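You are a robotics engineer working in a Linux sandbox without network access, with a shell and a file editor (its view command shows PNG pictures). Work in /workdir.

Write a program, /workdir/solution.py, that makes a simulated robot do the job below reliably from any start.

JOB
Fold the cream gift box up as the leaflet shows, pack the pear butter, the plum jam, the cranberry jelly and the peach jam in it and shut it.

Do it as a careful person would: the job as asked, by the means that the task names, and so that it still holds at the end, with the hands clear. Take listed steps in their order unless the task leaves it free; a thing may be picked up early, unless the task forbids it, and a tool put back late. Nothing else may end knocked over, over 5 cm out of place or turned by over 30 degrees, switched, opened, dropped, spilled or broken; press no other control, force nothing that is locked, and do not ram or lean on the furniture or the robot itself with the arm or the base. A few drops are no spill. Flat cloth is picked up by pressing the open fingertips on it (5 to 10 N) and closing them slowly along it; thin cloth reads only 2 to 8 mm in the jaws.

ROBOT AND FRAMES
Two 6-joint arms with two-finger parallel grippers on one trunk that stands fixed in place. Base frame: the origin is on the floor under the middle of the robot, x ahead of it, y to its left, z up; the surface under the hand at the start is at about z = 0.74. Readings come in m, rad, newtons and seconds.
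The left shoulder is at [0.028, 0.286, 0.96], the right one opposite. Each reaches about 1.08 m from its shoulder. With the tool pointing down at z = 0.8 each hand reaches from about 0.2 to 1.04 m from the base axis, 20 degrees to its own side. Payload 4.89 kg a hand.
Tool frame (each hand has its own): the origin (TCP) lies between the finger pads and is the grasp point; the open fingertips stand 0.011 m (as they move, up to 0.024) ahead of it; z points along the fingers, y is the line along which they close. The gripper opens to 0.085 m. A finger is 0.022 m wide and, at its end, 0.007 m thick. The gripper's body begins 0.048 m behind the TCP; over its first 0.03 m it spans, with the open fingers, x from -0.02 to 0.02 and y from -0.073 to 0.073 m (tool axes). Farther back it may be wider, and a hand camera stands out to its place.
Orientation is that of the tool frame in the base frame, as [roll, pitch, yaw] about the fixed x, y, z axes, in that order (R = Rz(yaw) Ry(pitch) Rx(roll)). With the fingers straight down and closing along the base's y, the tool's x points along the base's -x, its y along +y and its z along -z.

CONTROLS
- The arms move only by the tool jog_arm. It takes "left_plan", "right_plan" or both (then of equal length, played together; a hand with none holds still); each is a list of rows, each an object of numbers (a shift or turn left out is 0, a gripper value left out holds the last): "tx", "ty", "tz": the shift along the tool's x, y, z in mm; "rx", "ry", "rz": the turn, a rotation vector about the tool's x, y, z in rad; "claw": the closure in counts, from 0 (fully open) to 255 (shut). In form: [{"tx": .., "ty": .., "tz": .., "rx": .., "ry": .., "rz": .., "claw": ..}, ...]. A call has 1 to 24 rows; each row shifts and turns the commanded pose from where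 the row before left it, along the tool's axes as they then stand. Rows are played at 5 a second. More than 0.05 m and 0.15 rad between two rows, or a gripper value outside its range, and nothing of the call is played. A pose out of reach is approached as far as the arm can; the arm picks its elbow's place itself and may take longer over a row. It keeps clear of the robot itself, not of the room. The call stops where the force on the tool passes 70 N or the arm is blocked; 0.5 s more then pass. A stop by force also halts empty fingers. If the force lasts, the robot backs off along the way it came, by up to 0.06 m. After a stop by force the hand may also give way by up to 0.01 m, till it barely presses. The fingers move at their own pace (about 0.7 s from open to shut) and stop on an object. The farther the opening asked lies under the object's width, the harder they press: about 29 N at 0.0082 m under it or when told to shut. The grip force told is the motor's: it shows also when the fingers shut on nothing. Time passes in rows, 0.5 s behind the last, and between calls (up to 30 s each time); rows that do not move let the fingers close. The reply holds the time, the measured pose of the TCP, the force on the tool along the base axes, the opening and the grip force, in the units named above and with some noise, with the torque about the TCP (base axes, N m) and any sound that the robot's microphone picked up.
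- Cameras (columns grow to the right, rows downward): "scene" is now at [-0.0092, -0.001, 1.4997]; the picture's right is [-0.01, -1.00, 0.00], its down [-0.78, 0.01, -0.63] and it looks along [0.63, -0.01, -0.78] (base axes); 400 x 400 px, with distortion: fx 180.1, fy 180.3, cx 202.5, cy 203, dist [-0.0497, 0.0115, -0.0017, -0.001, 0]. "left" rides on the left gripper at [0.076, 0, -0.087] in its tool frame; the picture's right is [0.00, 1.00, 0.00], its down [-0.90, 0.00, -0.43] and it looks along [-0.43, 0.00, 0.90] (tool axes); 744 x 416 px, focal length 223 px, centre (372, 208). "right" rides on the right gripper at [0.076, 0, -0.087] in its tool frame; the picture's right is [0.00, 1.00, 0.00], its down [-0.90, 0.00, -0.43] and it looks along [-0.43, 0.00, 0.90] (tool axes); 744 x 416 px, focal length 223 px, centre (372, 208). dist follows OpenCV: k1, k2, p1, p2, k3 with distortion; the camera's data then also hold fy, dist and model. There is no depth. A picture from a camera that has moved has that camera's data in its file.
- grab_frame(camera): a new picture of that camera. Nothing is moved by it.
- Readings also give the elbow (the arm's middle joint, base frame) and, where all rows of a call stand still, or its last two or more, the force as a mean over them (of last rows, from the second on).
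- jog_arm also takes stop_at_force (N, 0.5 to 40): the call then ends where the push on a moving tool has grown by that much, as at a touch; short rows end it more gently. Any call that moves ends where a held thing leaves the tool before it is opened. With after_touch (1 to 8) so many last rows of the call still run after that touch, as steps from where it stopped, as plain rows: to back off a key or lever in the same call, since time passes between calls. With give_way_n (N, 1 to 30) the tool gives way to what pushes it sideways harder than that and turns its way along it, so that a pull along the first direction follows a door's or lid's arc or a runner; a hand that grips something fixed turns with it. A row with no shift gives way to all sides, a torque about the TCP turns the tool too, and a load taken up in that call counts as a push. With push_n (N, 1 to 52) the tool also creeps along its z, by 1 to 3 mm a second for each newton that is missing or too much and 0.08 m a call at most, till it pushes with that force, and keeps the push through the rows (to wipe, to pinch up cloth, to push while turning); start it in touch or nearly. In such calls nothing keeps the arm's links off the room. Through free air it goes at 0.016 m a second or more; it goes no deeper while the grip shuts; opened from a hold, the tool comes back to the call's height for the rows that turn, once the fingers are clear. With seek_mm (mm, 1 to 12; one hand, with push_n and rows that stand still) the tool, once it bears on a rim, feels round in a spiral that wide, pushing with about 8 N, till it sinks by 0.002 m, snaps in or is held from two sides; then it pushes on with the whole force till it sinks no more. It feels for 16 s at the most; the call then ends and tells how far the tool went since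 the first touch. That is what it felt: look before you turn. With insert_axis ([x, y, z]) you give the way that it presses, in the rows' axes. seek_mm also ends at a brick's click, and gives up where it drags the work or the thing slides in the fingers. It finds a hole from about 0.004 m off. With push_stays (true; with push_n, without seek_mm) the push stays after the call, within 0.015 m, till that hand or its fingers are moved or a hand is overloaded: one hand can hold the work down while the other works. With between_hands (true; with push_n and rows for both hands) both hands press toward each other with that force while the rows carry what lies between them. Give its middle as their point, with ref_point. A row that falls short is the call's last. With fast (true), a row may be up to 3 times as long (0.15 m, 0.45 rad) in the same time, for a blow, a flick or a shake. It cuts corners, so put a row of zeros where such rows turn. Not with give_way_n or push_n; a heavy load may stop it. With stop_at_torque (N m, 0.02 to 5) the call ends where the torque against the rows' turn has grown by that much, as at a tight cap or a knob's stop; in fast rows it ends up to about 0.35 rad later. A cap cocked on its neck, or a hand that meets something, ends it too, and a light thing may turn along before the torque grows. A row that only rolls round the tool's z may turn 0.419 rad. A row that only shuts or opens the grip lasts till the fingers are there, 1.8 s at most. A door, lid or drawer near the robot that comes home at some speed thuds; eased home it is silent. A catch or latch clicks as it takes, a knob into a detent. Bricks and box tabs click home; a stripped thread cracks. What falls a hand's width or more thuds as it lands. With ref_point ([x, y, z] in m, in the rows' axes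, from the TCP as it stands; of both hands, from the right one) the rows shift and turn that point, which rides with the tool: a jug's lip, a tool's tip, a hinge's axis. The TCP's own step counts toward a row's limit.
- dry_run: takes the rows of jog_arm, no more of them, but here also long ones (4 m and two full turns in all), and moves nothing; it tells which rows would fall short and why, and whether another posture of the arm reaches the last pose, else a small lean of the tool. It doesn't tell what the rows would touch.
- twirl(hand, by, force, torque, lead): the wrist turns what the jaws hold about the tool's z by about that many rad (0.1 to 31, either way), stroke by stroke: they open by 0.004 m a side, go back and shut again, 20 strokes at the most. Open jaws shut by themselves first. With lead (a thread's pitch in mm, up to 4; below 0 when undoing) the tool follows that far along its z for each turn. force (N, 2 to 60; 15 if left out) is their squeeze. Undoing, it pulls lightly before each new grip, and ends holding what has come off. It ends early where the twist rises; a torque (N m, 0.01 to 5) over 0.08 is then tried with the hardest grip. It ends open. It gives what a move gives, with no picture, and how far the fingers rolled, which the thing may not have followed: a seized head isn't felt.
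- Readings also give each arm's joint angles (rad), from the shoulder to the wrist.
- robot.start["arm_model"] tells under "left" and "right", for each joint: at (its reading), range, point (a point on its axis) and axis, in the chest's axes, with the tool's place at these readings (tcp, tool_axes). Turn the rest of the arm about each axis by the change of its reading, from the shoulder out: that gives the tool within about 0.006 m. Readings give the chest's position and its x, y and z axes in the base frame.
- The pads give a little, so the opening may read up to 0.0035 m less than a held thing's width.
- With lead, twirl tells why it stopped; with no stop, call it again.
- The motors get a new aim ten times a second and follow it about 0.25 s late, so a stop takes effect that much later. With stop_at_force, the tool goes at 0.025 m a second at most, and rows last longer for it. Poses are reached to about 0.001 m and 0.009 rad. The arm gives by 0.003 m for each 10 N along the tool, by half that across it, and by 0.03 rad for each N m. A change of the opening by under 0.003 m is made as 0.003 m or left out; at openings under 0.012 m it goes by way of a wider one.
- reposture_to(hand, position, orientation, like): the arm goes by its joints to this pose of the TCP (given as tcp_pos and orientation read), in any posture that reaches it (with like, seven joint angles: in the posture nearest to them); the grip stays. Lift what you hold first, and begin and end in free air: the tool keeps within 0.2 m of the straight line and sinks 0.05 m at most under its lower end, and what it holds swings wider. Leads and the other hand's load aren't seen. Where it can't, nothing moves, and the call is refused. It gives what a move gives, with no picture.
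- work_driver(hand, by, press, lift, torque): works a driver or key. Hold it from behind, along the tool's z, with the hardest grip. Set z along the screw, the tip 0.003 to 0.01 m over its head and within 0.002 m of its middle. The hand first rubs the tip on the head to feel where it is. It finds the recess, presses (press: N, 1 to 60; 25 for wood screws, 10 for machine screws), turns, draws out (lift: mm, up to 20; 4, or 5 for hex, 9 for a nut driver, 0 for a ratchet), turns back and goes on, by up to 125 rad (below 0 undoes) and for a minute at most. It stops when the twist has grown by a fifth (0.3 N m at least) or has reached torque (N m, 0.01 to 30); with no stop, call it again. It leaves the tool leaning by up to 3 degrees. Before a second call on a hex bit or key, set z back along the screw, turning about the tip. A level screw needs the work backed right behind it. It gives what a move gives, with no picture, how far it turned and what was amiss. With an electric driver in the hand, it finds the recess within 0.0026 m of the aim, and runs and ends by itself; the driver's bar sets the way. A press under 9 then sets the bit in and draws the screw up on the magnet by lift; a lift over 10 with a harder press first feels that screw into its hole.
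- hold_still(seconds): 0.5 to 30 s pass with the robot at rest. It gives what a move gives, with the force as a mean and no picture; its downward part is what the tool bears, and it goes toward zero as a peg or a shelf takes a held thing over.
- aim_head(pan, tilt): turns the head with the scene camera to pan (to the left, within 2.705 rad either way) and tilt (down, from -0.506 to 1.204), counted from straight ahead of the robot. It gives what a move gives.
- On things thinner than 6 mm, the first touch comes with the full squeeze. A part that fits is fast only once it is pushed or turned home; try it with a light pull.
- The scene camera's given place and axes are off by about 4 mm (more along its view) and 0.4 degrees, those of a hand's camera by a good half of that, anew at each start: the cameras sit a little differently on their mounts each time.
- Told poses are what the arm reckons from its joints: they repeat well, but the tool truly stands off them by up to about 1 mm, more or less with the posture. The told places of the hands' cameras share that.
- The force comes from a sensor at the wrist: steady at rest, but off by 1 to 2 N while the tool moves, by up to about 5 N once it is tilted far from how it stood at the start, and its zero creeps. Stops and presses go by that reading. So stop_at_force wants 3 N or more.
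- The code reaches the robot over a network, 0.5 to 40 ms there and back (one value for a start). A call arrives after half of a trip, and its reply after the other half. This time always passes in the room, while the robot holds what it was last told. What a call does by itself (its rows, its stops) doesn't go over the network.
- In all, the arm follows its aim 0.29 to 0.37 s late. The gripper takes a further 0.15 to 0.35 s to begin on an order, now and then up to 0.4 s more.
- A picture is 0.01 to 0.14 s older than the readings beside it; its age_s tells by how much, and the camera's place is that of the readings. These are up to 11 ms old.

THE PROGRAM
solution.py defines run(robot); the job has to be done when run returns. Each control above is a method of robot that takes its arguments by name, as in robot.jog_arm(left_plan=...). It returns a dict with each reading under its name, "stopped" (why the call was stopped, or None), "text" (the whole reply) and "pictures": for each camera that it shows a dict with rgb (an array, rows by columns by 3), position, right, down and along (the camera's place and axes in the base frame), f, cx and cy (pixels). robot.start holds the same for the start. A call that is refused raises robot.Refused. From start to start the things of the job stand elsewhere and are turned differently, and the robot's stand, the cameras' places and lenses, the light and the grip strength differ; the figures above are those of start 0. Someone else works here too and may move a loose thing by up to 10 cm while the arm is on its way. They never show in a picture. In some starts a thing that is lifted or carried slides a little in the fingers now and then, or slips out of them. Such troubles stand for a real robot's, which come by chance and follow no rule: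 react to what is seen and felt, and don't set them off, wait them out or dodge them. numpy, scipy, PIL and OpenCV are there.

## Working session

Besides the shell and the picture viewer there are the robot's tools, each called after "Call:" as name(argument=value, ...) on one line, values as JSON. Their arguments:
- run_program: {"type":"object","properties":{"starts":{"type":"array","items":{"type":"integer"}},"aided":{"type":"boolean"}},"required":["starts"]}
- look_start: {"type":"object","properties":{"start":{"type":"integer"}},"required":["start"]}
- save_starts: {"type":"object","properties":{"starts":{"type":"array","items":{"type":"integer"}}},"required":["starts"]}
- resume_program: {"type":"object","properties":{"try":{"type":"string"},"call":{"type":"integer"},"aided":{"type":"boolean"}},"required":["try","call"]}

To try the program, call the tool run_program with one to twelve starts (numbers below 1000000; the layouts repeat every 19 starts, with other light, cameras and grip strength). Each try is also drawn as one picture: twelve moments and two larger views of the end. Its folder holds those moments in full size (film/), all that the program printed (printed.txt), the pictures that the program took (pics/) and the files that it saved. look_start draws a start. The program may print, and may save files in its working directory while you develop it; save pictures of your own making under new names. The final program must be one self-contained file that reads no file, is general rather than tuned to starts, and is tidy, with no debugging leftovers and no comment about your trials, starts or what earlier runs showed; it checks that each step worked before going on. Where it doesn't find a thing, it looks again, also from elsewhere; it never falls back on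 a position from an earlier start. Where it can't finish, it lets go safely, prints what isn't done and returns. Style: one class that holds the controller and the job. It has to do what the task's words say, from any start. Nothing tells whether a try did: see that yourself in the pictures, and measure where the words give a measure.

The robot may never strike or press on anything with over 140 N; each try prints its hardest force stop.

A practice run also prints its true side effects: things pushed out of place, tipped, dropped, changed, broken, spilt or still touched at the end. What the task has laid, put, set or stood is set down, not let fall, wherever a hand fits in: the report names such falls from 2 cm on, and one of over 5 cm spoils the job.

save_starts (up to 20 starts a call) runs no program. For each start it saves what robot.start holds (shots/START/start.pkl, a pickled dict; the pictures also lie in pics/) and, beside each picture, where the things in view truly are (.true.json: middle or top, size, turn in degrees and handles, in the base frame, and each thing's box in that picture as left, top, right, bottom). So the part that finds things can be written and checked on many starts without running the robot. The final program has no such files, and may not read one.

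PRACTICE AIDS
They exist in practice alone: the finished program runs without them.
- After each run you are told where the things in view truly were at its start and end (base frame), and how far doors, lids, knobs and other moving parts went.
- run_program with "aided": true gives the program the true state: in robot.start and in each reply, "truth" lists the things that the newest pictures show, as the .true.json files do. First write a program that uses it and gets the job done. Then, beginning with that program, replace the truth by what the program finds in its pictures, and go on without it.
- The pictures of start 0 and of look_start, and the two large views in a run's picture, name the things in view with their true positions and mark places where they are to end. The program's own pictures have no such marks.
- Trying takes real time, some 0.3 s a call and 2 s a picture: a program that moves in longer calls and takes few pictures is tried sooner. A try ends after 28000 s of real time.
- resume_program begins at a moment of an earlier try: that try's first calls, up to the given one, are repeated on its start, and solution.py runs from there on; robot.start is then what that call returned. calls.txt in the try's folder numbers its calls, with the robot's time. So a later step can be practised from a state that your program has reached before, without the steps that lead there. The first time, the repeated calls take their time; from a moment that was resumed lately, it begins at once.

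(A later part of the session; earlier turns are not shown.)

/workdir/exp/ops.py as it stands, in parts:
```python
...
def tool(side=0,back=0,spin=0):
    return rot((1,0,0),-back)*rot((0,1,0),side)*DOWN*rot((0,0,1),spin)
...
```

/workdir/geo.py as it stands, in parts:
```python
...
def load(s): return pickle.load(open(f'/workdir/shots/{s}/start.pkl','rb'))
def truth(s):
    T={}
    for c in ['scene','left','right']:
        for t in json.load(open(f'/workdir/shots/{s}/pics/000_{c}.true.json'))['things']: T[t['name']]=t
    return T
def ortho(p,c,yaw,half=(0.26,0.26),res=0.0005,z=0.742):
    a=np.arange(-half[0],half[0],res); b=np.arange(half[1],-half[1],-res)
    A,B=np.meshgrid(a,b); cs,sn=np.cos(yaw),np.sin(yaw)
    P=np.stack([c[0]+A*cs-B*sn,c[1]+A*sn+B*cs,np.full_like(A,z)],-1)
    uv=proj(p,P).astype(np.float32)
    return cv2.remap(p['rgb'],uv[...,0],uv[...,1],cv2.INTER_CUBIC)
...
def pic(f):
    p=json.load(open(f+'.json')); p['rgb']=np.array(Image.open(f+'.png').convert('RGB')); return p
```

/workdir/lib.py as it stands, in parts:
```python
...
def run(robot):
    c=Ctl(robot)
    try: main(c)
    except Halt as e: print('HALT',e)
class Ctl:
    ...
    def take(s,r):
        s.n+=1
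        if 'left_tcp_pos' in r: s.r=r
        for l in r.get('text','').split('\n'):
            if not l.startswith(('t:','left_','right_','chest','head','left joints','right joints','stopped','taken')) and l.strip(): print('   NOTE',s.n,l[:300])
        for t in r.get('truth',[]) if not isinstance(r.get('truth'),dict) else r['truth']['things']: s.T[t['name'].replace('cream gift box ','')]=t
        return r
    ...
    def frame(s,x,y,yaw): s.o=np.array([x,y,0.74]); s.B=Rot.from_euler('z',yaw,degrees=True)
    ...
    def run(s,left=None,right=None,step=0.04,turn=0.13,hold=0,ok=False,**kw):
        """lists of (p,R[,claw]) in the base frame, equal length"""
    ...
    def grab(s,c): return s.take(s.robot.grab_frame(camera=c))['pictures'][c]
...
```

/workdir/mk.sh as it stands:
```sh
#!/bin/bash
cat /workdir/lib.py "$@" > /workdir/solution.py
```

```bash
cd /workdir; for r in 023 024 025 026; do echo "== $r"; sed -n '/^def main/,$p' runs/${r}_start9/solution.py; grep -v NOTE runs/${r}_start9/printed.txt | cut -c1-190 | tail -16; done
```

```text
== 023
def main(c):
    c.grab('left'); refit(c)
    go(c,'left',[(-45,10,30),(-70,0,110),(-200,-20,130)],tool(-35,-15)); c.grab('left'); c.log('free')
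    ear(c,-1,-1,89,154); ear(c,-1,1,89,154); c.grab('left'); c.log('ears')
    unpinch(c,1); c.grab('right'); refit(c)
    precrease(c,-1,[])
    refit(c); pinch(c,1)
    raise_side(c,-1)
    c.run(left=[tcp(c,(np.array([-230,-18,130]),tool(-45),0))]); c.grab('left'); c.log('raised')
    square(c,-1)
    p,R,g=roll_pose(-1,*ROLL[0]); c.run(left=[tcp(c,(p+(-25,0,0),R,g))],hold=2)
    roll(c,-1,((0,4),(4,6),(6,9),(9,12)))
    c.run(left=[c.cmd['left']+(255,)],hold=5); c.log('lock')
    unpinch(c,-1); unpinch(c,1); c.grab('right'); c.grab('scene'); c.log('free')
[3] free | l -199.5,-20.2,128.6 F -0.3,0.2,-0.7 | r 93.5,-17.4,12.3 F 0.6,0.1,-0.2 g6.4 | bw=90 fw=89 lbe=-13 lfe=-13 lwt=-1 l=1 riw=92 row=90 rwt=88 | box 0,0,1 -89.0 
[6] ear top | l -65.6,-29.2,14.0 F -1.6,0.0,-0.9 | lfe=153 lwt=0 | box 0,0,1 -89.0 
[7] ear back | l -174.6,-26.2,84.2 F -1.0,-0.7,-1.1 | lfe=87 | box 0,0,1 -89.0 
[10] ear top | l -64.5,31.3,14.4 F -1.5,-0.6,-1.2 | lbe=154 | box 0,1,1 -89.0 
[11] ear back | l -173.0,25.8,84.1 F -0.9,-0.1,-1.7 | lbe=88 lfe=72 | box 0,0,1 -89.0 
[12] ears | l -173.0,25.8,84.1 F -0.9,-0.1,-1.7 | r 93.7,-17.2,12.3 F 1.2,-0.1,-0.4 g6.4 | rbe=90 rfe=90 | box 0,0,1 -89.0 
[23] press | r -123.3,-8.0,3.1 F 1.3,-3.0,20.1 | lfe=84 l=0 tf=1 | box 0,0,1 -89.0 
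[24] SHORT | l -248.1,-60.0,-30.7 F -1.3,0.3,-1.4 | r -123.3,-7.9,3.1 F 1.5,-3.3,21.0 |  | box 0,0,1 -89.0 
HALT short
== 024
def main(c):
    c.grab('left'); refit(c)
    go(c,'left',[(-45,10,30),(-70,0,110),(-200,-20,130)],tool(-35,-15)); c.grab('left'); c.log('free')
    ear(c,-1,1,89,154); ear(c,-1,-1,89,154); c.grab('left'); c.log('ears')
    unpinch(c,1); c.grab('right'); refit(c)
    precrease(c,-1,[])
    refit(c); pinch(c,1)
    raise_side(c,-1)
    c.run(left=[tcp(c,(np.array([-230,-18,130]),tool(-45),0))]); c.grab('left'); c.log('raised')
    p,R,g=roll_pose(-1,*ROLL[0]); c.run(left=[tcp(c,(p+(-25,0,0),R,g))],hold=2)
    roll(c,-1,((0,4),(4,6),(6,9),(9,12)))
    c.run(left=[c.cmd['left']+(255,)],hold=5); c.log('lock')
    unpinch(c,-1); unpinch(c,1); c.grab('right'); c.grab('scene'); c.log('free')
[7] ear back | l -173.5,25.6,84.4 F -1.1,-0.6,-1.3 |  | box 0,0,1 -89.0 
[10] ear top | l -66.1,-28.8,13.9 F -1.5,0.1,-0.9 | lbe=88 lfe=152 | box 0,0,1 -89.0 
[11] ear back | l -174.3,-25.4,84.0 F -0.9,-0.9,-1.2 |  | box 0,0,1 -89.0 
[12] ears | l -174.3,-25.4,84.0 F -0.9,-0.9,-1.2 | r 93.7,-17.0,12.3 F 0.7,-0.2,-0.1 g6.4 | rbe=90 | box 0,0,1 -89.0 
[23] press | r -122.8,-8.9,3.3 F 0.7,-2.4,18.4 | lfe=87 l=0 tf=1 | box 0,0,1 -89.0 
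[26] elbow | l -147.0,-8.3,44.0 F -2.7,-0.7,-1.4 | liw=10 lwt=97 | box 0,1,1 -89.0 
[30] pinch | r 93.3,-18.0,24.0 F 0.6,0.2,-0.1 g6.4 | liw=1 lwt=53 | box 0,1,1 -89.0 
[32] outer | l -99.5,-8.3,47.3 F -2.5,-0.7,-1.9 | lbe=90 lfe=90 low=89 lwt=51 | box 0,0,2 -89.0 
[33] back | l -183.0,-18.5,74.4 F -1.4,-0.7,-1.4 g57.6 | low=47 | box 0,0,1 -89.0 
[35] raised | l -212.9,-18.3,111.7 F -1.2,-0.3,-1.4 | r 93.5,-19.0,24.2 F 0.4,-0.1,-0.6 g6.4 |  | box 0,0,1 -89.0 
[39] roll | l -73.2,-17.3,49.1 F -17.9,-0.3,5.6 g75.2 | lbe=88 lfe=88 liw=5 low=62 lwt=69 | box 5,1,1 -89.0 
[41] roll | l -73.3,-17.1,38.2 F -13.2,0.2,5.5 g67.5 | liw=9 low=64 lwt=83 | box 5,1,1 -89.0 
[43] roll | l -78.2,-17.5,16.7 F 4.7,0.0,8.9 g61.6 | lbe=89 liw=88 low=69 lwt=26 | box -1,0,1 -89.0 
[45] roll | l -92.5,-17.9,10.6 F 2.5,0.1,0.4 g64.0 | liw=84 low=66 lwt=30 | box -1,0,2 -89.0 
[46] lock | l -92.7,-18.0,10.3 F 2.8,-0.0,0.0 g64.0 | r 92.8,-18.8,24.1 F -1.7,0.1,-0.3 g6.4 |  | box -1,0,2 -89.0 
[54] free | l -92.9,-18.5,106.1 F -0.6,-0.2,-0.3 g61.6 | r 93.8,-18.4,104.2 F 0.8,-0.1,-0.6 | lbe=88 lfe=86 liw=110 low=47 lwt=-6 riw=83 rwt=97 | box -16,-1,49 -89.0 26
== 025
def main(c):
    c.grab('left'); refit(c)
    p,R,g=roll_pose(-1,*ROLL[0]); c.run(left=[tcp(c,(p+(-25,0,0),R,g))],hold=2)
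    roll(c,-1,((0,4),(4,6),(6,9),(9,12)))
    c.run(left=[c.cmd['left']+(255,)],hold=5); c.log('lock')
    unpinch(c,-1); unpinch(c,1); c.grab('right'); c.grab('scene'); c.log('free')
[5] roll | l -72.7,-18.1,49.3 F -1.9,-0.5,-0.9 g60.1 | bw=90 fw=89 lbe=90 lfe=90 liw=3 low=90 lwt=69 rfe=90 riw=92 row=90 rwt=88 | box 0,0,1 -89.0 
[7] roll | l -74.2,-17.9,40.5 F -3.8,0.1,-0.8 g46.9 | liw=7 lwt=95 | box 1,-0,1 -89.0 
[10] roll | l -79.4,-17.7,14.6 F -0.2,0.1,0.3 g32.3 | liw=46 lwt=103 rwt=89 | box 1,-0,1 -89.0 
[12] roll | l -90.0,-16.8,15.4 F 6.9,-0.7,8.2 g14.3 | liw=87 low=89 lwt=84 | box 0,1,1 -89.0 
[13] lock | l -92.5,-17.3,15.3 F 1.2,-1.4,7.9 g6.4 | r 94.9,-18.5,24.1 F 0.8,-0.1,-0.5 g6.4 | fw=88 liw=107 low=90 lwt=74 rwt=88 | box 1,-0,1 -89.0 
[21] free | l -93.3,-17.4,105.3 F -0.1,-0.1,0.2 | r 94.4,-18.0,104.7 F 0.6,-0.0,-0.7 | liw=96 lwt=83 tf=1 | box 1,-0,1 -89.0 
== 026
def main(c):
    c.grab('left'); refit(c)
    p,R,g=roll_pose(-1,*ROLL[-1]); q=(c.W(p),c.B*R)
    c.run(left=[q+(205,)],hold=5); c.log('open',['left'])
    c.run(left=[q+(255,)],hold=6); c.log('again',['left'])
    unpinch(c,-1); c.log('free',['left'])
    go(c,'left',[(-91,0,70)],DOWN); go(c,'left',[(-91,0,60)],DOWN,step=0.002,hold=2); c.log('top',['left'])
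    go(c,'left',[(-91,0,110)],DOWN); c.log('free',['left'])
[2] open | l -93.4,-18.1,8.0 F -0.2,-0.3,0.4 g16.5 | fw=88 lbe=90 lfe=90 liw=97 low=90 lwt=83 rbe=90 rfe=90 riw=92 row=90 rwt=88 | box 0,0,1 -89.0 
[3] again | l -93.4,-18.2,7.9 F -0.5,-0.5,0.1 g6.4 | lwt=84 | box 0,0,1 -89.0 
[6] free | l -93.4,-18.7,102.2 F -0.5,-0.2,-0.3 | liw=95 | box 0,0,1 -89.0 
[8] top | l -91.0,-0.4,63.0 F -0.4,-2.7,14.3 | liw=91 lwt=89 | box 0,0,1 -89.0 
[9] free | l -92.0,-0.5,106.8 F -0.5,-0.2,-0.5 | fw=89 | box 0,0,1 -89.0 
```

```bash
cd /workdir; python3 -c "
from geo import *
import itertools
for k in range(19):
    s=load(k); T=truth(k); b=T['cream gift box']
    J=[T[n]['centre'] for n in ('pear butter','plum jam','cranberry jelly','peach jam') if n in T]
    dm=min(np.hypot(a[0]-c[0],a[1]-c[1]) for a,c in itertools.combinations(J,2))
    P=s['pictures']
    print(k,b['centre'],b['yaw'],[tuple(j[:2]) for j in J],round(dm,3),T.get('leaflet',{}).get('centre'),[(P[c]['rgb'].shape[:2],round(P[c]['f']),P[c].get('model')) for c in ('left','right')])
print({k:v for k,v in P['left'].items() if k!='rgb'}); print({k:v for k,v in P['scene'].items() if k!='rgb'}); print(sorted(set(n for k in range(19) for n in truth(k))))
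"
```

```text
0 [0.728, -0.051, 0.741] -121.0 [(0.838, 0.172), (0.696, 0.325), (0.625, -0.306), (0.841, -0.299)] 0.209 None [((416, 744), 223, None), ((416, 744), 223, None)]
1 [0.708, 0.053, 0.741] -80.0 [(0.731, 0.348), (0.61, 0.31), (0.829, -0.287), (0.721, -0.34)] 0.12 None [((416, 744), 223, None), ((416, 744), 223, None)]
2 [0.747, -0.149, 0.741] -69.0 [(0.764, 0.345), (0.977, 0.115), (0.637, -0.413), (0.764, -0.446)] 0.131 None [((416, 744), 223, None), ((416, 744), 223, None)]
3 [0.717, 0.041, 0.741] -115.0 [(0.916, 0.381), (0.811, 0.269), (0.892, -0.279), (0.777, -0.367)] 0.145 None [((416, 744), 223, None), ((416, 744), 223, None)]
4 [0.664, -0.123, 0.741] -95.0 [(0.653, 0.338), (0.601, 0.222), (0.767, -0.444), (0.834, -0.356)] 0.111 None [((416, 744), 223, None), ((416, 744), 223, None)]
5 [0.657, 0.034, 0.741] -78.0 [(0.562, 0.263), (0.617, 0.338), (0.667, -0.317), (0.842, -0.255)] 0.093 None [((416, 744), 223, None), ((416, 744), 223, None)]
6 [0.748, 0.066, 0.741] -151.0 [(0.855, 0.331), (0.587, 0.333), (0.71, -0.33), (0.608, -0.28)] 0.114 None [((416, 744), 223, None), ((416, 744), 223, None)]
7 [0.75, -0.059, 0.741] -131.0 [(0.634, 0.313), (0.649, 0.141), (0.685, -0.35), (0.66, -0.424)] 0.078 None [((416, 744), 223, None), ((416, 744), 223, None)]
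8 [0.755, -0.08, 0.741] -127.0 [(0.69, 0.292), (0.712, 0.359), (0.841, -0.232), (0.83, -0.449)] 0.071 None [((416, 744), 223, None), ((416, 744), 223, None)]
9 [0.714, -0.012, 0.741] -94.0 [(0.808, 0.287), (0.698, 0.325), (0.938, -0.223), (0.758, -0.276)] 0.116 None [((416, 744), 223, None), ((416, 744), 223, None)]
10 [0.745, 0.062, 0.741] -28.0 [(0.665, 0.287), (0.78, 0.411), (0.706, -0.196), (0.832, -0.261)] 0.142 None [((416, 744), 223, None), ((416, 744), 223, None)]
11 [0.707, 0.052, 0.741] -134.0 [(0.67, 0.37), (0.663, 0.292), (0.657, -0.422), (0.699, -0.253)] 0.078 None [((416, 744), 223, None), ((416, 744), 223, None)]
12 [0.694, 0.044, 0.741] -111.0 [(0.77, 0.362), (0.818, 0.2), (0.731, -0.286), (0.798, -0.326)] 0.078 None [((416, 744), 223, None), ((416, 744), 223, None)]
13 [0.661, 0.015, 0.741] -108.0 [(0.569, 0.217), (0.88, 0.262), (0.769, -0.308), (0.653, -0.27)] 0.122 None [((416, 744), 223, None), ((416, 744), 223, None)]
14 [0.672, -0.027, 0.741] -108.0 [(0.577, 0.205), (0.828, 0.226), (0.721, -0.275), (0.915, -0.321)] 0.199 None [((416, 744), 223, None), ((416, 744), 223, None)]
15 [0.692, 0.137, 0.741] -79.0 [(0.59, 0.495), (0.713, 0.383), (0.745, -0.168), (0.657, -0.279)] 0.142 None [((416, 744), 223, None), ((416, 744), 223, None)]
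16 [0.754, -0.113, 0.741] -87.0 [(0.89, 0.276), (0.903, 0.106), (0.645, -0.498), (0.634, -0.407)] 0.092 None [((416, 744), 223, None), ((416, 744), 223, None)]
17 [0.685, 0.05, 0.741] -64.0 [(0.63, 0.294), (0.705, 0.399), (0.618, -0.222), (0.813, -0.204)] 0.129 None [((416, 744), 223, None), ((416, 744), 223, None)]
18 [0.639, 0.035, 0.741] -100.0 [(0.647, 0.288), (0.764, 0.208), (0.692, -0.392), (0.603, -0.295)] 0.132 None [((416, 744), 223, None), ((416, 744), 223, None)]
{'position': array([0.5686, 0.2816, 1.1676]), 'right': array([-2.e-04,  1.e+00, -0.e+00]), 'down': array([9.028e-01, 2.000e-04, 4.302e-01]), 'along': array([ 4.302e-01,  1.000e-04, -9.028e-01]), 'f': 223.4, 'cx': 372.0, 'cy': 208.0, 'age_s': 0.047}
{'position': array([-0.0096, -0.0044,  1.4995]), 'right': array([-0.0564, -0.9984,  0.    ]), 'down': array([-0.7788,  0.044 , -0.6257]), 'along': array([ 0.6247, -0.0353, -0.78  ]), 'f': 192.8, 'cx': 202.5, 'cy': 203.0, 'fy': 193.0, 'dist': array([-0.0497,  0.0115, -0.0017, -0.001 ,  0.    ]), 'model': 'radial', 'age_s': 0.031}
['cranberry jelly', 'cream gift box', 'cream gift box back wall', 'cream gift box front wall', 'cream gift box inside', 'cream gift box left back ear', 'cream gift box left front ear', 'cream gift box left inner wall', 'cream gift box left lid wing', 'cream gift box left outer wall', 'cream gift box left wall top', 'cream gift box lid', 'cream gift box right back ear', 'cream gift box right front ear', 'cream gift box right inner wall', 'cream gift box right lid wing', 'cream gift box right outer wall', 'cream gift box right wall top', 'cream gift box tuck flap', 'peach jam', 'pear butter', 'plum jam']
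```

```bash
cd /workdir; cat > exp/s1.py <<'E'
import json
def main(c):
    c.frame(0,0,-90); R=tool(0,-10)
    c.take(c.robot.aim_head(pan=0,tilt=0.8))
    P=lambda s:(np.array([0.62,-0.22*s,1.14]),c.B*R,0)
    c.run(left=[P(-1)],right=[P(1)],hold=1)
    c.grab('left'); c.grab('right'); c.grab('scene')
    json.dump(c.T,open('truth.json','w'))
E
./mk.sh exp/ops.py exp/s1.py
```

```text
(no output)
```

Call:
run_program(starts=[100,101,102,103,104,105], aided=true)

```text
start 100: the program ran to its end; ended at 3 s after 5 calls; force stops 0; side effects: none; picture: runs/032_start100/film.png
truly, at the start (base frame, m): cream gift box middle [0.657, 0.034, 0.741], turned -78.0 degrees; pear butter middle [0.562, 0.263, 0.758], turned 137.0 degrees; cream gift box inside top [0.661, 0.035, 0.742], turned -78.0 degrees; plum jam middle [0.617, 0.338, 0.758], turned 9.0 degrees; cranberry jelly middle [0.667, -0.317, 0.758], turned -90.0 degrees; peach jam middle [0.842, -0.255, 0.758], turned -174.0 degrees; cream gift box right inner wall middle [0.698, -0.154, 0.741], turned to 0.0 degrees (shut 90.0, open 0.0); cream gift box right wall top middle [0.691, -0.122, 0.741], turned to 0.0 degrees (shut 90.0, open 0.0); cream gift box right front ear middle [0.599, -0.1, 0.741], turned to -0.0 degrees (shut 90.0, open 0.0); cream gift box right outer wall middle [0.684, -0.09, 0.741], turned to -0.0 degrees (shut 90.0, open 0.0); cream gift box left inner wall middle [0.615, 0.223, 0.741], turned to 0.0 degrees (shut 90.0, open 0.0); cream gift box right back ear middle [0.766, -0.063, 0.741], turned to 0.0 degrees (shut 90.0, open 0.0); cream gift box left wall top middle [0.622, 0.191, 0.741], turned to 0.0 degrees (shut 90.0, open 0.0); cream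 gift box left back ear middle [0.715, 0.168, 0.741], turned to 0.0 degrees (shut 90.0, open 0.0); cream gift box left lid wing middle [0.803, 0.18, 0.741], turned to 0.0 degrees (shut 90.0, open 0.0); cream gift box left outer wall middle [0.63, 0.158, 0.741], turned to -0.0 degrees (shut 90.0, open 0.0)
truly, at the end (base frame, m): cream gift box middle [0.657, 0.034, 0.741], turned -78.0 degrees; pear butter middle [0.562, 0.263, 0.758], turned 137.0 degrees; cream gift box inside top [0.661, 0.035, 0.742], turned -78.0 degrees; plum jam middle [0.617, 0.338, 0.758], turned 9.0 degrees; cranberry jelly middle [0.667, -0.317, 0.758], turned -90.0 degrees; peach jam middle [0.842, -0.255, 0.758], turned -174.0 degrees; cream gift box left inner wall middle [0.615, 0.223, 0.741], turned to 0.0 degrees (shut 90.0, open 0.0); cream gift box left wall top middle [0.622, 0.191, 0.741], turned to 0.0 degrees (shut 90.0, open 0.0); cream gift box left outer wall middle [0.63, 0.158, 0.741], turned to -0.0 degrees (shut 90.0, open 0.0); cream gift box right inner wall middle [0.698, -0.154, 0.741], turned to 0.0 degrees (shut 90.0, open 0.0); cream gift box left back ear middle [0.715, 0.168, 0.741], turned to 0.0 degrees (shut 90.0, open 0.0); cream gift box left front ear middle [0.548, 0.131, 0.741], turned to -0.0 degrees (shut 90.0, open 0.0); cream gift box right wall top middle [0.691, -0.122, 0.741], turned to 0.0 degrees (shut 90.0, open 0.0); cream gift box right front ear middle [0.599, -0.1, 0.741], turned to -0.0 degrees (shut 90.0, open 0.0); cream gift box right outer wall middle [0.684, -0.09, 0.741], turned to -0.0 degrees (shut 90.0, open 0.0); cream gift box left lid wing middle [0.803, 0.18, 0.741], turned to 0.0 degrees (shut 90.0, open 0.0)
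truly, parts that move: cream gift box right inner wall turns from 90 (shut) to 0 (open) degrees: 0 at the start, 0 to 0 on the way, 0 at the end; cream gift box right wall top turns from 90 (shut) to 0 (open) degrees: 0 at the start, 0 to 0 on the way, 0 at the end; cream gift box right front ear turns from 90 (shut) to 0 (open) degrees: -0 at the start, -0 to -0 on the way, -0 at the end; cream gift box right outer wall turns from 90 (shut) to 0 (open) degrees: -0 at the start, -0 to -0 on the way, -0 at the end; cream gift box left inner wall turns from 90 (shut) to 0 (open) degrees: 0 at the start, 0 to 0 on the way, 0 at the end; cream gift box right back ear turns from 90 (shut) to 0 (open) degrees: 0 at the start, 0 to 0 on the way, 0 at the end; cream gift box left wall top turns from 90 (shut) to 0 (open) degrees: 0 at the start, 0 to 0 on the way, 0 at the end; cream gift box left back ear turns from 90 (shut) to 0 (open) degrees: 0 at the start, 0 to 0 on the way, 0 at the end

start 101: the program ran to its end; ended at 3 s after 5 calls; force stops 0; side effects: none; picture: runs/032_start101/film.png
truly, at the start (base frame, m): cream gift box middle [0.748, 0.066, 0.741], turned -151.0 degrees; pear butter middle [0.855, 0.331, 0.758], turned 129.0 degrees; cream gift box inside top [0.75, 0.063, 0.742], turned -151.0 degrees; plum jam middle [0.587, 0.333, 0.758], turned 100.0 degrees; cranberry jelly middle [0.71, -0.33, 0.758], turned 113.0 degrees; peach jam middle [0.608, -0.28, 0.758], turned -167.0 degrees; cream gift box right back ear middle [0.687, -0.066, 0.741], turned to 0.0 degrees (shut 90.0, open 0.0); cream gift box right inner wall middle [0.579, -0.028, 0.741], turned to 0.0 degrees (shut 90.0, open 0.0); cream gift box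 right lid wing middle [0.736, -0.14, 0.741], turned to 0.0 degrees (shut 90.0, open 0.0); cream gift box right wall top middle [0.608, -0.012, 0.741], turned to 0.0 degrees (shut 90.0, open 0.0); cream gift box right outer wall middle [0.637, 0.004, 0.741], turned to -0.0 degrees (shut 90.0, open 0.0); cream gift box right front ear middle [0.603, 0.083, 0.741], turned to -0.0 degrees (shut 90.0, open 0.0); cream gift box back wall middle [0.791, -0.01, 0.741], turned to -0.0 degrees (shut 90.0, open 0.0); cream gift box lid middle [0.832, -0.085, 0.741], turned to -0.0 degrees (shut 90.0, open 0.0); cream gift box front wall middle [0.706, 0.142, 0.741], turned to 0.0 degrees (shut 90.0, open 0.0); cream gift box tuck flap middle [0.873, -0.157, 0.741], turned to -0.0 degrees (shut 90.0, open 0.0)
truly, at the end (base frame, m): cream gift box middle [0.748, 0.066, 0.741], turned -151.0 degrees; pear butter middle [0.855, 0.331, 0.758], turned 129.0 degrees; cream gift box inside top [0.75, 0.063, 0.742], turned -151.0 degrees; plum jam middle [0.587, 0.333, 0.758], turned 100.0 degrees; cranberry jelly middle [0.71, -0.33, 0.758], turned 113.0 degrees; peach jam middle [0.608, -0.28, 0.758], turned -167.0 degrees; cream gift box front wall middle [0.706, 0.142, 0.741], turned to 0.0 degrees (shut 90.0, open 0.0); cream gift box right front ear middle [0.603, 0.083, 0.741], turned to -0.0 degrees (shut 90.0, open 0.0); cream gift box right lid wing middle [0.736, -0.14, 0.741], turned to 0.0 degrees (shut 90.0, open 0.0); cream gift box right back ear middle [0.687, -0.066, 0.741], turned to 0.0 degrees (shut 90.0, open 0.0); cream gift box left front ear middle [0.81, 0.198, 0.741], turned to -0.0 degrees (shut 90.0, open 0.0); cream gift box right inner wall middle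 [0.579, -0.028, 0.741], turned to 0.0 degrees (shut 90.0, open 0.0)
truly, parts that move: cream gift box right back ear turns from 90 (shut) to 0 (open) degrees: 0 at the start, 0 to 0 on the way, 0 at the end; cream gift box right inner wall turns from 90 (shut) to 0 (open) degrees: 0 at the start, 0 to 0 on the way, 0 at the end; cream gift box right lid wing turns from 90 (shut) to 0 (open) degrees: 0 at the start, 0 to 0 on the way, 0 at the end; cream gift box right wall top turns from 90 (shut) to 0 (open) degrees: 0 at the start, 0 to 0 on the way, 0 at the end; cream gift box right outer wall turns from 90 (shut) to 0 (open) degrees: -0 at the start, -0 to -0 on the way, -0 at the end; cream gift box right front ear turns from 90 (shut) to 0 (open) degrees: -0 at the start, -0 to -0 on the way, -0 at the end; cream gift box back wall turns from 90 (shut) to 0 (open) degrees: -0 at the start, -0 to -0 on the way, -0 at the end; cream gift box lid turns from 90 (shut) to 0 (open) degrees: -0 at the start, -0 to -0 on the way, -0 at the end

start 102: the program ran to its end; ended at 3 s after 5 calls; force stops 0; side effects: none; picture: runs/032_start102/film.png
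truly, at the start (base frame, m): cream gift box middle [0.75, -0.059, 0.741], turned -131.0 degrees; pear butter middle [0.634, 0.313, 0.758], turned 108.0 degrees; cream gift box inside top [0.753, -0.061, 0.742], turned -131.0 degrees; plum jam middle [0.649, 0.141, 0.758], turned 36.0 degrees; cranberry jelly middle [0.685, -0.35, 0.758], turned 160.0 degrees; peach jam middle [0.66, -0.424, 0.758], turned 171.0 degrees; cream gift box right inner wall middle [0.624, -0.205, 0.741], turned to 0.0 degrees (shut 90.0, open 0.0); cream gift box right wall top middle [0.645, -0.181, 0.741], turned to 0.0 degrees (shut 90.0, open 0.0); cream gift box right outer wall middle [0.667, -0.155, 0.741], turned to -0.0 degrees (shut 90.0, open 0.0); cream gift box left front ear middle [0.762, 0.086, 0.741], turned to -0.0 degrees (shut 90.0, open 0.0); cream gift box right back ear middle [0.738, -0.204, 0.741], turned to 0.0 degrees (shut 90.0, open 0.0); cream gift box front wall middle [0.684, -0.002, 0.741], turned to 0.0 degrees (shut 90.0, open 0.0); cream gift box right front ear middle [0.608, -0.093, 0.741], turned to -0.0 degrees (shut 90.0, open 0.0); cream gift box left outer wall middle [0.832, 0.038, 0.741], turned to -0.0 degrees (shut 90.0, open 0.0); cream gift box left wall top middle [0.854, 0.063, 0.741], turned to 0.0 degrees (shut 90.0, open 0.0); cream gift box right lid wing middle [0.81, -0.256, 0.741], turned to 0.0 degrees (shut 90.0, open 0.0)
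truly, at the end (base frame, m): cream gift box middle [0.75, -0.059, 0.741], turned -131.0 degrees; pear butter middle [0.634, 0.313, 0.758], turned 108.0 degrees; cream gift box inside top [0.753, -0.061, 0.742], turned -131.0 degrees; plum jam middle [0.649, 0.141, 0.758], turned 36.0 degrees; cranberry jelly middle [0.685, -0.35, 0.758], turned 160.0 degrees; peach jam middle [0.66, -0.424, 0.758], turned 171.0 degrees; cream gift box right inner wall middle [0.624, -0.205, 0.741], turned to 0.0 degrees (shut 90.0, open 0.0); cream gift box right wall top middle [0.645, -0.181, 0.741], turned to 0.0 degrees (shut 90.0, open 0.0); cream gift box right outer wall middle [0.667, -0.155, 0.741], turned to -0.0 degrees (shut 90.0, open 0.0); cream gift box right back ear middle [0.738, -0.204, 0.741], turned to 0.0 degrees (shut 90.0, open 0.0); cream gift box right front ear middle [0.608, -0.093, 0.741], turned to -0.0 degrees (shut 90.0, open 0.0); cream gift box right lid wing middle [0.81, -0.256, 0.741], turned to 0.0 degrees (shut 90.0, open 0.0); cream gift box left front ear middle [0.762, 0.086, 0.741], turned to -0.0 degrees (shut 90.0, open 0.0)
truly, parts that move: cream gift box right inner wall turns from 90 (shut) to 0 (open) degrees: 0 at the start, 0 to 0 on the way, 0 at the end; cream gift box right wall top turns from 90 (shut) to 0 (open) degrees: 0 at the start, 0 to 0 on the way, 0 at the end; cream gift box right outer wall turns from 90 (shut) to 0 (open) degrees: -0 at the start, -0 to -0 on the way, -0 at the end; cream gift box left front ear turns from 90 (shut) to 0 (open) degrees: -0 at the start, -0 to -0 on the way, -0 at the end; cream gift box right back ear turns from 90 (shut) to 0 (open) degrees: 0 at the start, 0 to 0 on the way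, 0 at the end; cream gift box front wall turns from 90 (shut) to 0 (open) degrees: 0 at the start, 0 to 0 on the way, 0 at the end; cream gift box right front ear turns from 90 (shut) to 0 (open) degrees: -0 at the start, -0 to -0 on the way, -0 at the end; cream gift box left outer wall turns from 90 (shut) to 0 (open) degrees: -0 at the start, -0 to -0 on the way, -0 at the end

start 103: the program ran to its end; ended at 3 s after 5 calls; force stops 0; side effects: none; picture: runs/032_start103/film.png
truly, at the start (base frame, m): cream gift box middle [0.755, -0.08, 0.741], turned -127.0 degrees; pear butter middle [0.69, 0.292, 0.758], turned 21.0 degrees; cream gift box inside top [0.758, -0.082, 0.742], turned -127.0 degrees; plum jam middle [0.712, 0.359, 0.758], turned 68.0 degrees; cranberry jelly middle [0.841, -0.232, 0.76], turned -46.0 degrees; peach jam middle [0.83, -0.449, 0.758], turned 55.0 degrees; cream gift box right inner wall middle [0.639, -0.234, 0.741], turned to -0.0 degrees (shut 90.0, open 0.0); cream gift box right wall top middle [0.659, -0.208, 0.741], turned to -0.0 degrees (shut 90.0, open 0.0); cream gift box right outer wall middle [0.679, -0.181, 0.741], turned to 0.0 degrees (shut 90.0, open 0.0); cream gift box right front ear middle [0.616, -0.123, 0.741], turned to 0.0 degrees (shut 90.0, open 0.0); cream gift box right back ear middle [0.752, -0.225, 0.741], turned to 0.0 degrees (shut 90.0, open 0.0); cream gift box front wall middle [0.686, -0.028, 0.741], turned to 0.0 degrees (shut 90.0, open 0.0); cream gift box right lid wing middle [0.828, -0.273, 0.741], turned to 0.0 degrees (shut 90.0, open 0.0); cream gift box left front ear middle [0.758, 0.066, 0.741], turned to -0.0 degrees (shut 90.0, open 0.0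); cream gift box back wall middle [0.825, -0.132, 0.741], turned to -0.0 degrees (shut 90.0, open 0.0); cream gift box left outer wall middle [0.831, 0.022, 0.741], turned to -0.0 degrees (shut 90.0, open 0.0)
truly, at the end (base frame, m): cream gift box middle [0.755, -0.08, 0.741], turned -127.0 degrees; pear butter middle [0.69, 0.292, 0.758], turned 21.0 degrees; cream gift box inside top [0.758, -0.082, 0.742], turned -127.0 degrees; plum jam middle [0.712, 0.359, 0.758], turned 68.0 degrees; cranberry jelly middle [0.841, -0.232, 0.76], turned -46.0 degrees; peach jam middle [0.83, -0.449, 0.758], turned 55.0 degrees; cream gift box right inner wall middle [0.639, -0.234, 0.741], turned to -0.0 degrees (shut 90.0, open 0.0); cream gift box right wall top middle [0.659, -0.208, 0.741], turned to -0.0 degrees (shut 90.0, open 0.0); cream gift box right outer wall middle [0.679, -0.181, 0.741], turned to 0.0 degrees (shut 90.0, open 0.0); cream gift box right front ear middle [0.616, -0.123, 0.741], turned to 0.0 degrees (shut 90.0, open 0.0); cream gift box right back ear middle [0.752, -0.225, 0.741], turned to 0.0 degrees (shut 90.0, open 0.0); cream gift box front wall middle [0.686, -0.028, 0.741], turned to 0.0 degrees (shut 90.0, open 0.0); cream gift box left front ear middle [0.758, 0.066, 0.741], turned to -0.0 degrees (shut 90.0, open 0.0)
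truly, parts that move: cream gift box right inner wall turns from 90 (shut) to 0 (open) degrees: -0 at the start, -0 to -0 on the way, -0 at the end; cream gift box right wall top turns from 90 (shut) to 0 (open) degrees: -0 at the start, -0 to -0 on the way, -0 at the end; cream gift box right outer wall turns from 90 (shut) to 0 (open) degrees: 0 at the start, 0 to 0 on the way, 0 at the end; cream gift box right front ear turns from 90 (shut) to 0 (open) degrees: 0 at the start, 0 to 0 on the way, 0 at the end; cream gift box right back ear turns from 90 (shut) to 0 (open) degrees: 0 at the start, 0 to 0 on the way, 0 at the end; cream gift box front wall turns from 90 (shut) to 0 (open) degrees: 0 at the start, 0 to 0 on the way, 0 at the end; cream gift box right lid wing turns from 90 (shut) to 0 (open) degrees: 0 at the start, 0 to 0 on the way, 0 at the end; cream gift box left front ear turns from 90 (shut) to 0 (open) degrees: -0 at the start, -0 to -0 on the way, -0 at the end

start 104: the program ran to its end; ended at 3 s after 5 calls; force stops 0; side effects: none; picture: runs/032_start104/film.png
truly, at the start (base frame, m): cream gift box middle [0.714, -0.012, 0.741], turned -94.0 degrees; pear butter middle [0.808, 0.287, 0.758], turned -96.0 degrees; cream gift box inside top [0.718, -0.013, 0.742], turned -94.0 degrees; plum jam middle [0.698, 0.325, 0.758], turned 41.0 degrees; cranberry jelly middle [0.938, -0.223, 0.758], turned 78.0 degrees; peach jam middle [0.758, -0.276, 0.758], turned 95.0 degrees; cream gift box right front ear middle [0.621, -0.125, 0.741], turned to -0.0 degrees (shut 90.0, open 0.0); cream gift box right inner wall middle [0.702, -0.205, 0.741], turned to 0.0 degrees (shut 90.0, open 0.0); cream gift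 box right wall top middle [0.704, -0.172, 0.741], turned to 0.0 degrees (shut 90.0, open 0.0); cream gift box right outer wall middle [0.706, -0.139, 0.741], turned to -0.0 degrees (shut 90.0, open 0.0); cream gift box front wall middle [0.627, -0.007, 0.741], turned to 0.0 degrees (shut 90.0, open 0.0); cream gift box right back ear middle [0.792, -0.136, 0.741], turned to 0.0 degrees (shut 90.0, open 0.0); cream gift box left inner wall middle [0.726, 0.18, 0.741], turned to 0.0 degrees (shut 90.0, open 0.0); cream gift box left wall top middle [0.724, 0.148, 0.741], turned to 0.0 degrees (shut 90.0, open 0.0); cream gift box left front ear middle [0.636, 0.111, 0.741], turned to -0.0 degrees (shut 90.0, open 0.0); cream gift box left outer wall middle [0.722, 0.114, 0.741], turned to -0.0 degrees (shut 90.0, open 0.0)
truly, at the end (base frame, m): cream gift box middle [0.714, -0.012, 0.741], turned -94.0 degrees; pear butter middle [0.808, 0.287, 0.758], turned -96.0 degrees; cream gift box inside top [0.718, -0.013, 0.742], turned -94.0 degrees; plum jam middle [0.698, 0.325, 0.758], turned 41.0 degrees; cranberry jelly middle [0.938, -0.223, 0.758], turned 78.0 degrees; peach jam middle [0.758, -0.276, 0.758], turned 95.0 degrees; cream gift box right inner wall middle [0.702, -0.205, 0.741], turned to 0.0 degrees (shut 90.0, open 0.0); cream gift box right front ear middle [0.621, -0.125, 0.741], turned to -0.0 degrees (shut 90.0, open 0.0); cream gift box right wall top middle [0.704, -0.172, 0.741], turned to 0.0 degrees (shut 90.0, open 0.0); cream gift box left front ear middle [0.636, 0.111, 0.741], turned to -0.0 degrees (shut 90.0, open 0.0); cream gift box left inner wall middle [0.726, 0.18, 0.741], turned to 0.0 degrees (shut 90.0, open 0.0); cream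 gift box right outer wall middle [0.706, -0.139, 0.741], turned to -0.0 degrees (shut 90.0, open 0.0); cream gift box left wall top middle [0.724, 0.148, 0.741], turned to 0.0 degrees (shut 90.0, open 0.0); cream gift box left outer wall middle [0.722, 0.114, 0.741], turned to -0.0 degrees (shut 90.0, open 0.0); cream gift box right back ear middle [0.792, -0.136, 0.741], turned to 0.0 degrees (shut 90.0, open 0.0)
truly, parts that move: cream gift box right front ear turns from 90 (shut) to 0 (open) degrees: -0 at the start, -0 to -0 on the way, -0 at the end; cream gift box right inner wall turns from 90 (shut) to 0 (open) degrees: 0 at the start, 0 to 0 on the way, 0 at the end; cream gift box right wall top turns from 90 (shut) to 0 (open) degrees: 0 at the start, 0 to 0 on the way, 0 at the end; cream gift box right outer wall turns from 90 (shut) to 0 (open) degrees: -0 at the start, -0 to -0 on the way, -0 at the end; cream gift box front wall turns from 90 (shut) to 0 (open) degrees: 0 at the start, 0 to 0 on the way, 0 at the end; cream gift box right back ear turns from 90 (shut) to 0 (open) degrees: 0 at the start, 0 to 0 on the way, 0 at the end; cream gift box left inner wall turns from 90 (shut) to 0 (open) degrees: 0 at the start, 0 to 0 on the way, 0 at the end; cream gift box left wall top turns from 90 (shut) to 0 (open) degrees: 0 at the start, 0 to 0 on the way, 0 at the end

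start 105: the program ran to its end; ended at 3 s after 5 calls; force stops 0; side effects: none; picture: runs/032_start105/film.png
truly, at the start (base frame, m): cream gift box middle [0.745, 0.062, 0.741], turned -28.0 degrees; pear butter middle [0.665, 0.287, 0.758], turned -72.0 degrees; cream gift box inside top [0.747, 0.065, 0.742], turned -28.0 degrees; plum jam middle [0.78, 0.411, 0.758], turned -122.0 degrees; cranberry jelly middle [0.706, -0.196, 0.758], turned -115.0 degrees; peach jam middle [0.832, -0.261, 0.758], turned 88.0 degrees; cream gift box left lid wing middle [0.73, 0.268, 0.741], turned to 0.0 degrees (shut 90.0, open 0.0); cream gift box left back ear middle [0.681, 0.193, 0.741], turned to 0.0 degrees (shut 90.0, open 0.0); cream gift box lid middle [0.827, 0.214, 0.741], turned to -0.0 degrees (shut 90.0, open 0.0); cream gift box tuck flap middle [0.866, 0.287, 0.741], turned to -0.0 degrees (shut 90.0, open 0.0); cream gift box left inner wall middle [0.575, 0.153, 0.741], turned to -0.0 degrees (shut 90.0, open 0.0); cream gift box left wall top middle [0.604, 0.137, 0.741], turned to -0.0 degrees (shut 90.0, open 0.0); cream gift box left outer wall middle [0.633, 0.122, 0.741], turned to -0.0 degrees (shut 90.0, open 0.0); cream gift box back wall middle [0.786, 0.139, 0.741], turned to -0.0 degrees (shut 90.0, open 0.0); cream gift box right front ear middle [0.809, -0.069, 0.741], turned to -0.0 degrees (shut 90.0, open 0.0); cream gift box front wall middle [0.704, -0.015, 0.741], turned to 0.0 degrees (shut 90.0, open 0.0)
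truly, at the end (base frame, m): cream gift box middle [0.745, 0.062, 0.741], turned -28.0 degrees; pear butter middle [0.665, 0.287, 0.758], turned -72.0 degrees; cream gift box inside top [0.747, 0.065, 0.742], turned -28.0 degrees; plum jam middle [0.78, 0.411, 0.758], turned -122.0 degrees; cranberry jelly middle [0.706, -0.196, 0.758], turned -115.0 degrees; peach jam middle [0.832, -0.261, 0.758], turned 88.0 degrees; cream gift box left back ear middle [0.681, 0.193, 0.741], turned to 0.0 degrees (shut 90.0, open 0.0); cream gift box left inner wall middle [0.575, 0.153, 0.741], turned to -0.0 degrees (shut 90.0, open 0.0); cream gift box left wall top middle [0.604, 0.137, 0.741], turned to -0.0 degrees (shut 90.0, open 0.0); cream gift box left outer wall middle [0.633, 0.122, 0.741], turned to -0.0 degrees (shut 90.0, open 0.0); cream gift box left lid wing middle [0.73, 0.268, 0.741], turned to 0.0 degrees (shut 90.0, open 0.0); cream gift box left front ear middle [0.601, 0.042, 0.741], turned to -0.0 degrees (shut 90.0, open 0.0); cream gift box back wall middle [0.786, 0.139, 0.741], turned to -0.0 degrees (shut 90.0, open 0.0); cream gift box lid middle [0.827, 0.214, 0.741], turned to -0.0 degrees (shut 90.0, open 0.0)
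truly, parts that move: cream gift box left lid wing turns from 90 (shut) to 0 (open) degrees: 0 at the start, 0 to 0 on the way, 0 at the end; cream gift box left back ear turns from 90 (shut) to 0 (open) degrees: 0 at the start, 0 to 0 on the way, 0 at the end; cream gift box lid turns from 90 (shut) to 0 (open) degrees: -0 at the start, -0 to -0 on the way, -0 at the end; cream gift box tuck flap turns from 90 (shut) to 0 (open) degrees: -0 at the start, -0 to -0 on the way, -0 at the end; cream gift box left inner wall turns from 90 (shut) to 0 (open) degrees: -0 at the start, -0 to -0 on the way, -0 at the end; cream gift box left wall top turns from 90 (shut) to 0 (open) degrees: -0 at the start, -0 to -0 on the way, -0 at the end; cream gift box left outer wall turns from 90 (shut) to 0 (open) degrees: -0 at the start, -0 to -0 on the way, -0 at the end; cream gift box back wall turns from 90 (shut) to 0 (open) degrees: -0 at the start, -0 to -0 on the way, -0 at the end
```

```bash
cd /workdir; ls runs | tail -7; ls runs/*start100 runs/*start100/pics
```

```text
031_start9
032_start100
032_start101
032_start102
032_start103
032_start104
032_start105
runs/032_start100:
calls.txt
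film
film.png
pics
printed.txt
solution.py
truth.json

runs/032_start100/pics:
000_left.json
000_left.png
000_right.json
000_right.png
000_scene.json
000_scene.png
003_left.json
003_left.png
004_right.json
004_right.png
005_scene.json
005_scene.png
```

```bash
cd /workdir
python3 - <<'E'
from geo import *
import glob
rows=[]
for k in (100,102,105):
    d=glob.glob(f'runs/032_start{k}')[0]
    rows.append(np.hstack([pic(d+'/pics/003_left')['rgb'][::-1,::-1],pic(d+'/pics/004_right')['rgb'][::-1,::-1]]))
Image.fromarray(np.vstack(rows)).save('view/a.png')
E
```

```text
(no output)
```

View /workdir/view/a.png

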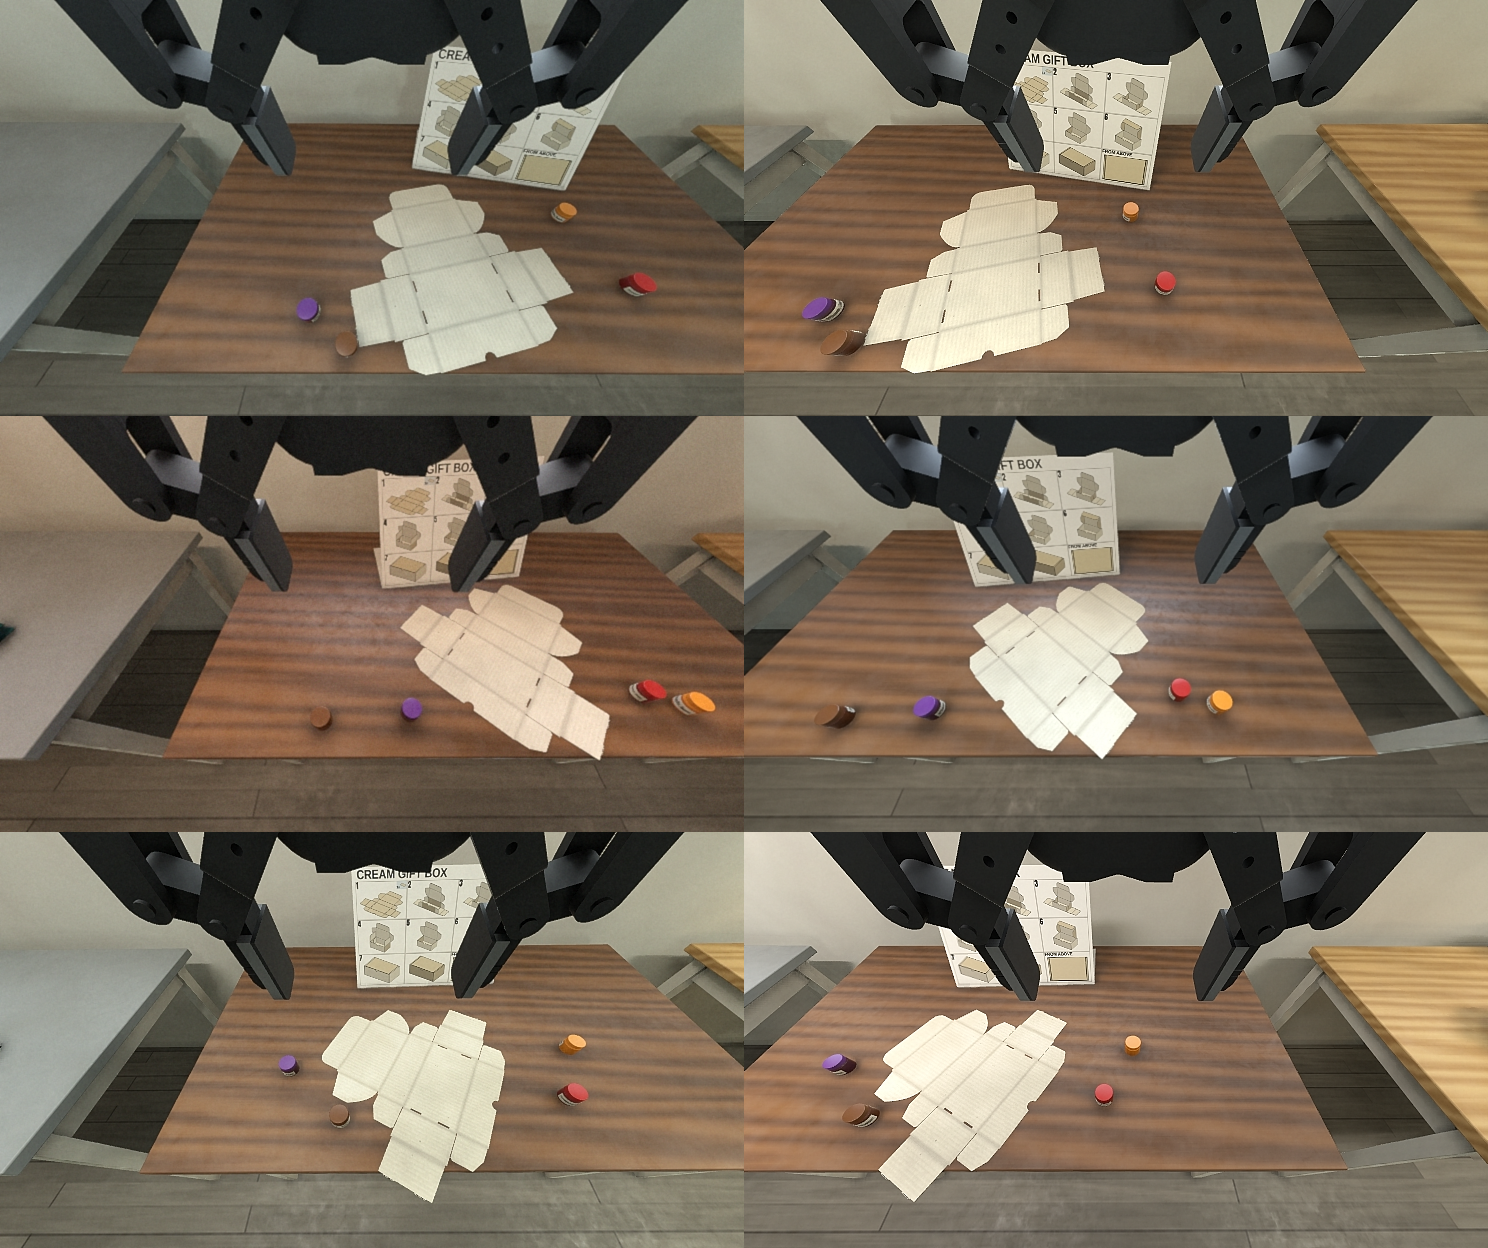

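Call:
save_starts(starts=[200,201,202,203,204,205,206,207,208,209,210,211,212,213,214,215,216,217,218,219])

```text
shots/200: start.pkl, pics/000_scene.true.json, pics/000_right.true.json, pics/000_left.true.json
shots/201: start.pkl, pics/000_scene.true.json, pics/000_right.true.json, pics/000_left.true.json
shots/202: start.pkl, pics/000_scene.true.json, pics/000_right.true.json, pics/000_left.true.json
shots/203: start.pkl, pics/000_scene.true.json, pics/000_right.true.json, pics/000_left.true.json
shots/204: start.pkl, pics/000_scene.true.json, pics/000_right.true.json, pics/000_left.true.json
shots/205: start.pkl, pics/000_scene.true.json, pics/000_right.true.json, pics/000_left.true.json
shots/206: start.pkl, pics/000_scene.true.json, pics/000_right.true.json, pics/000_left.true.json
shots/207: start.pkl, pics/000_scene.true.json, pics/000_right.true.json, pics/000_left.true.json
shots/208: start.pkl, pics/000_scene.true.json, pics/000_right.true.json, pics/000_left.true.json
shots/209: start.pkl, pics/000_scene.true.json, pics/000_right.true.json, pics/000_left.true.json
shots/210: start.pkl, pics/000_scene.true.json, pics/000_right.true.json, pics/000_left.true.json
shots/211: start.pkl, pics/000_scene.true.json, pics/000_right.true.json, pics/000_left.true.json
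shots/212: start.pkl, pics/000_scene.true.json, pics/000_right.true.json, pics/000_left.true.json
shots/213: start.pkl, pics/000_scene.true.json, pics/000_right.true.json, pics/000_left.true.json
shots/214: start.pkl, pics/000_scene.true.json, pics/000_right.true.json, pics/000_left.true.json
shots/215: start.pkl, pics/000_scene.true.json, pics/000_right.true.json, pics/000_left.true.json
shots/216: start.pkl, pics/000_scene.true.json, pics/000_right.true.json, pics/000_left.true.json
shots/217: start.pkl, pics/000_scene.true.json, pics/000_right.true.json, pics/000_left.true.json
shots/218: start.pkl, pics/000_scene.true.json, pics/000_right.true.json, pics/000_left.true.json
shots/219: start.pkl, pics/000_scene.true.json, pics/000_right.true.json, pics/000_left.true.json
```

```bash
cd /workdir; python3 - <<'E'
from geo import *
import glob
tiles=[]
for k in list(range(200,220)):
    s=load(k); T=truth(k)
    if any('dist' in s['pictures'][c] or s['pictures'][c]['f']!=223.4 for c in ('left','right')): print(k,[(s['pictures'][c]['f'],s['pictures'][c].get('dist')) for c in ('left','right')])
    col=[]
    for n,c in (('pear butter','left'),('pear butter','right'),('plum jam','left'),('cranberry jelly','right'),('peach jam','right')):
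        col.append(ortho(s['pictures'][c],T[n]['centre'],-np.pi/2,(0.06,0.06),0.0016,0.776)[:74,:74] if n in T else np.zeros((74,74,3),np.uint8))
    tiles.append(np.vstack(col))
for k in range(100,106):
    d=f'runs/032_start{k}'; T=json.load(open(d+'/truth.json')); P={'left':pic(d+'/pics/003_left'),'right':pic(d+'/pics/004_right')}
    tiles.append(np.vstack([ortho(P[c],T[n]['centre'],-np.pi/2,(0.06,0.06),0.0016,0.776)[:74,:74] for n,c in (('pear butter','left'),('pear butter','right'),('plum jam','left'),('cranberry jelly','right'),('peach jam','right'))]))
Image.fromarray(np.vstack([np.hstack(tiles[:13]),np.hstack(tiles[13:])])).resize((1443,1110)).save('view/a.png')
E
```

```text
(no output)
```

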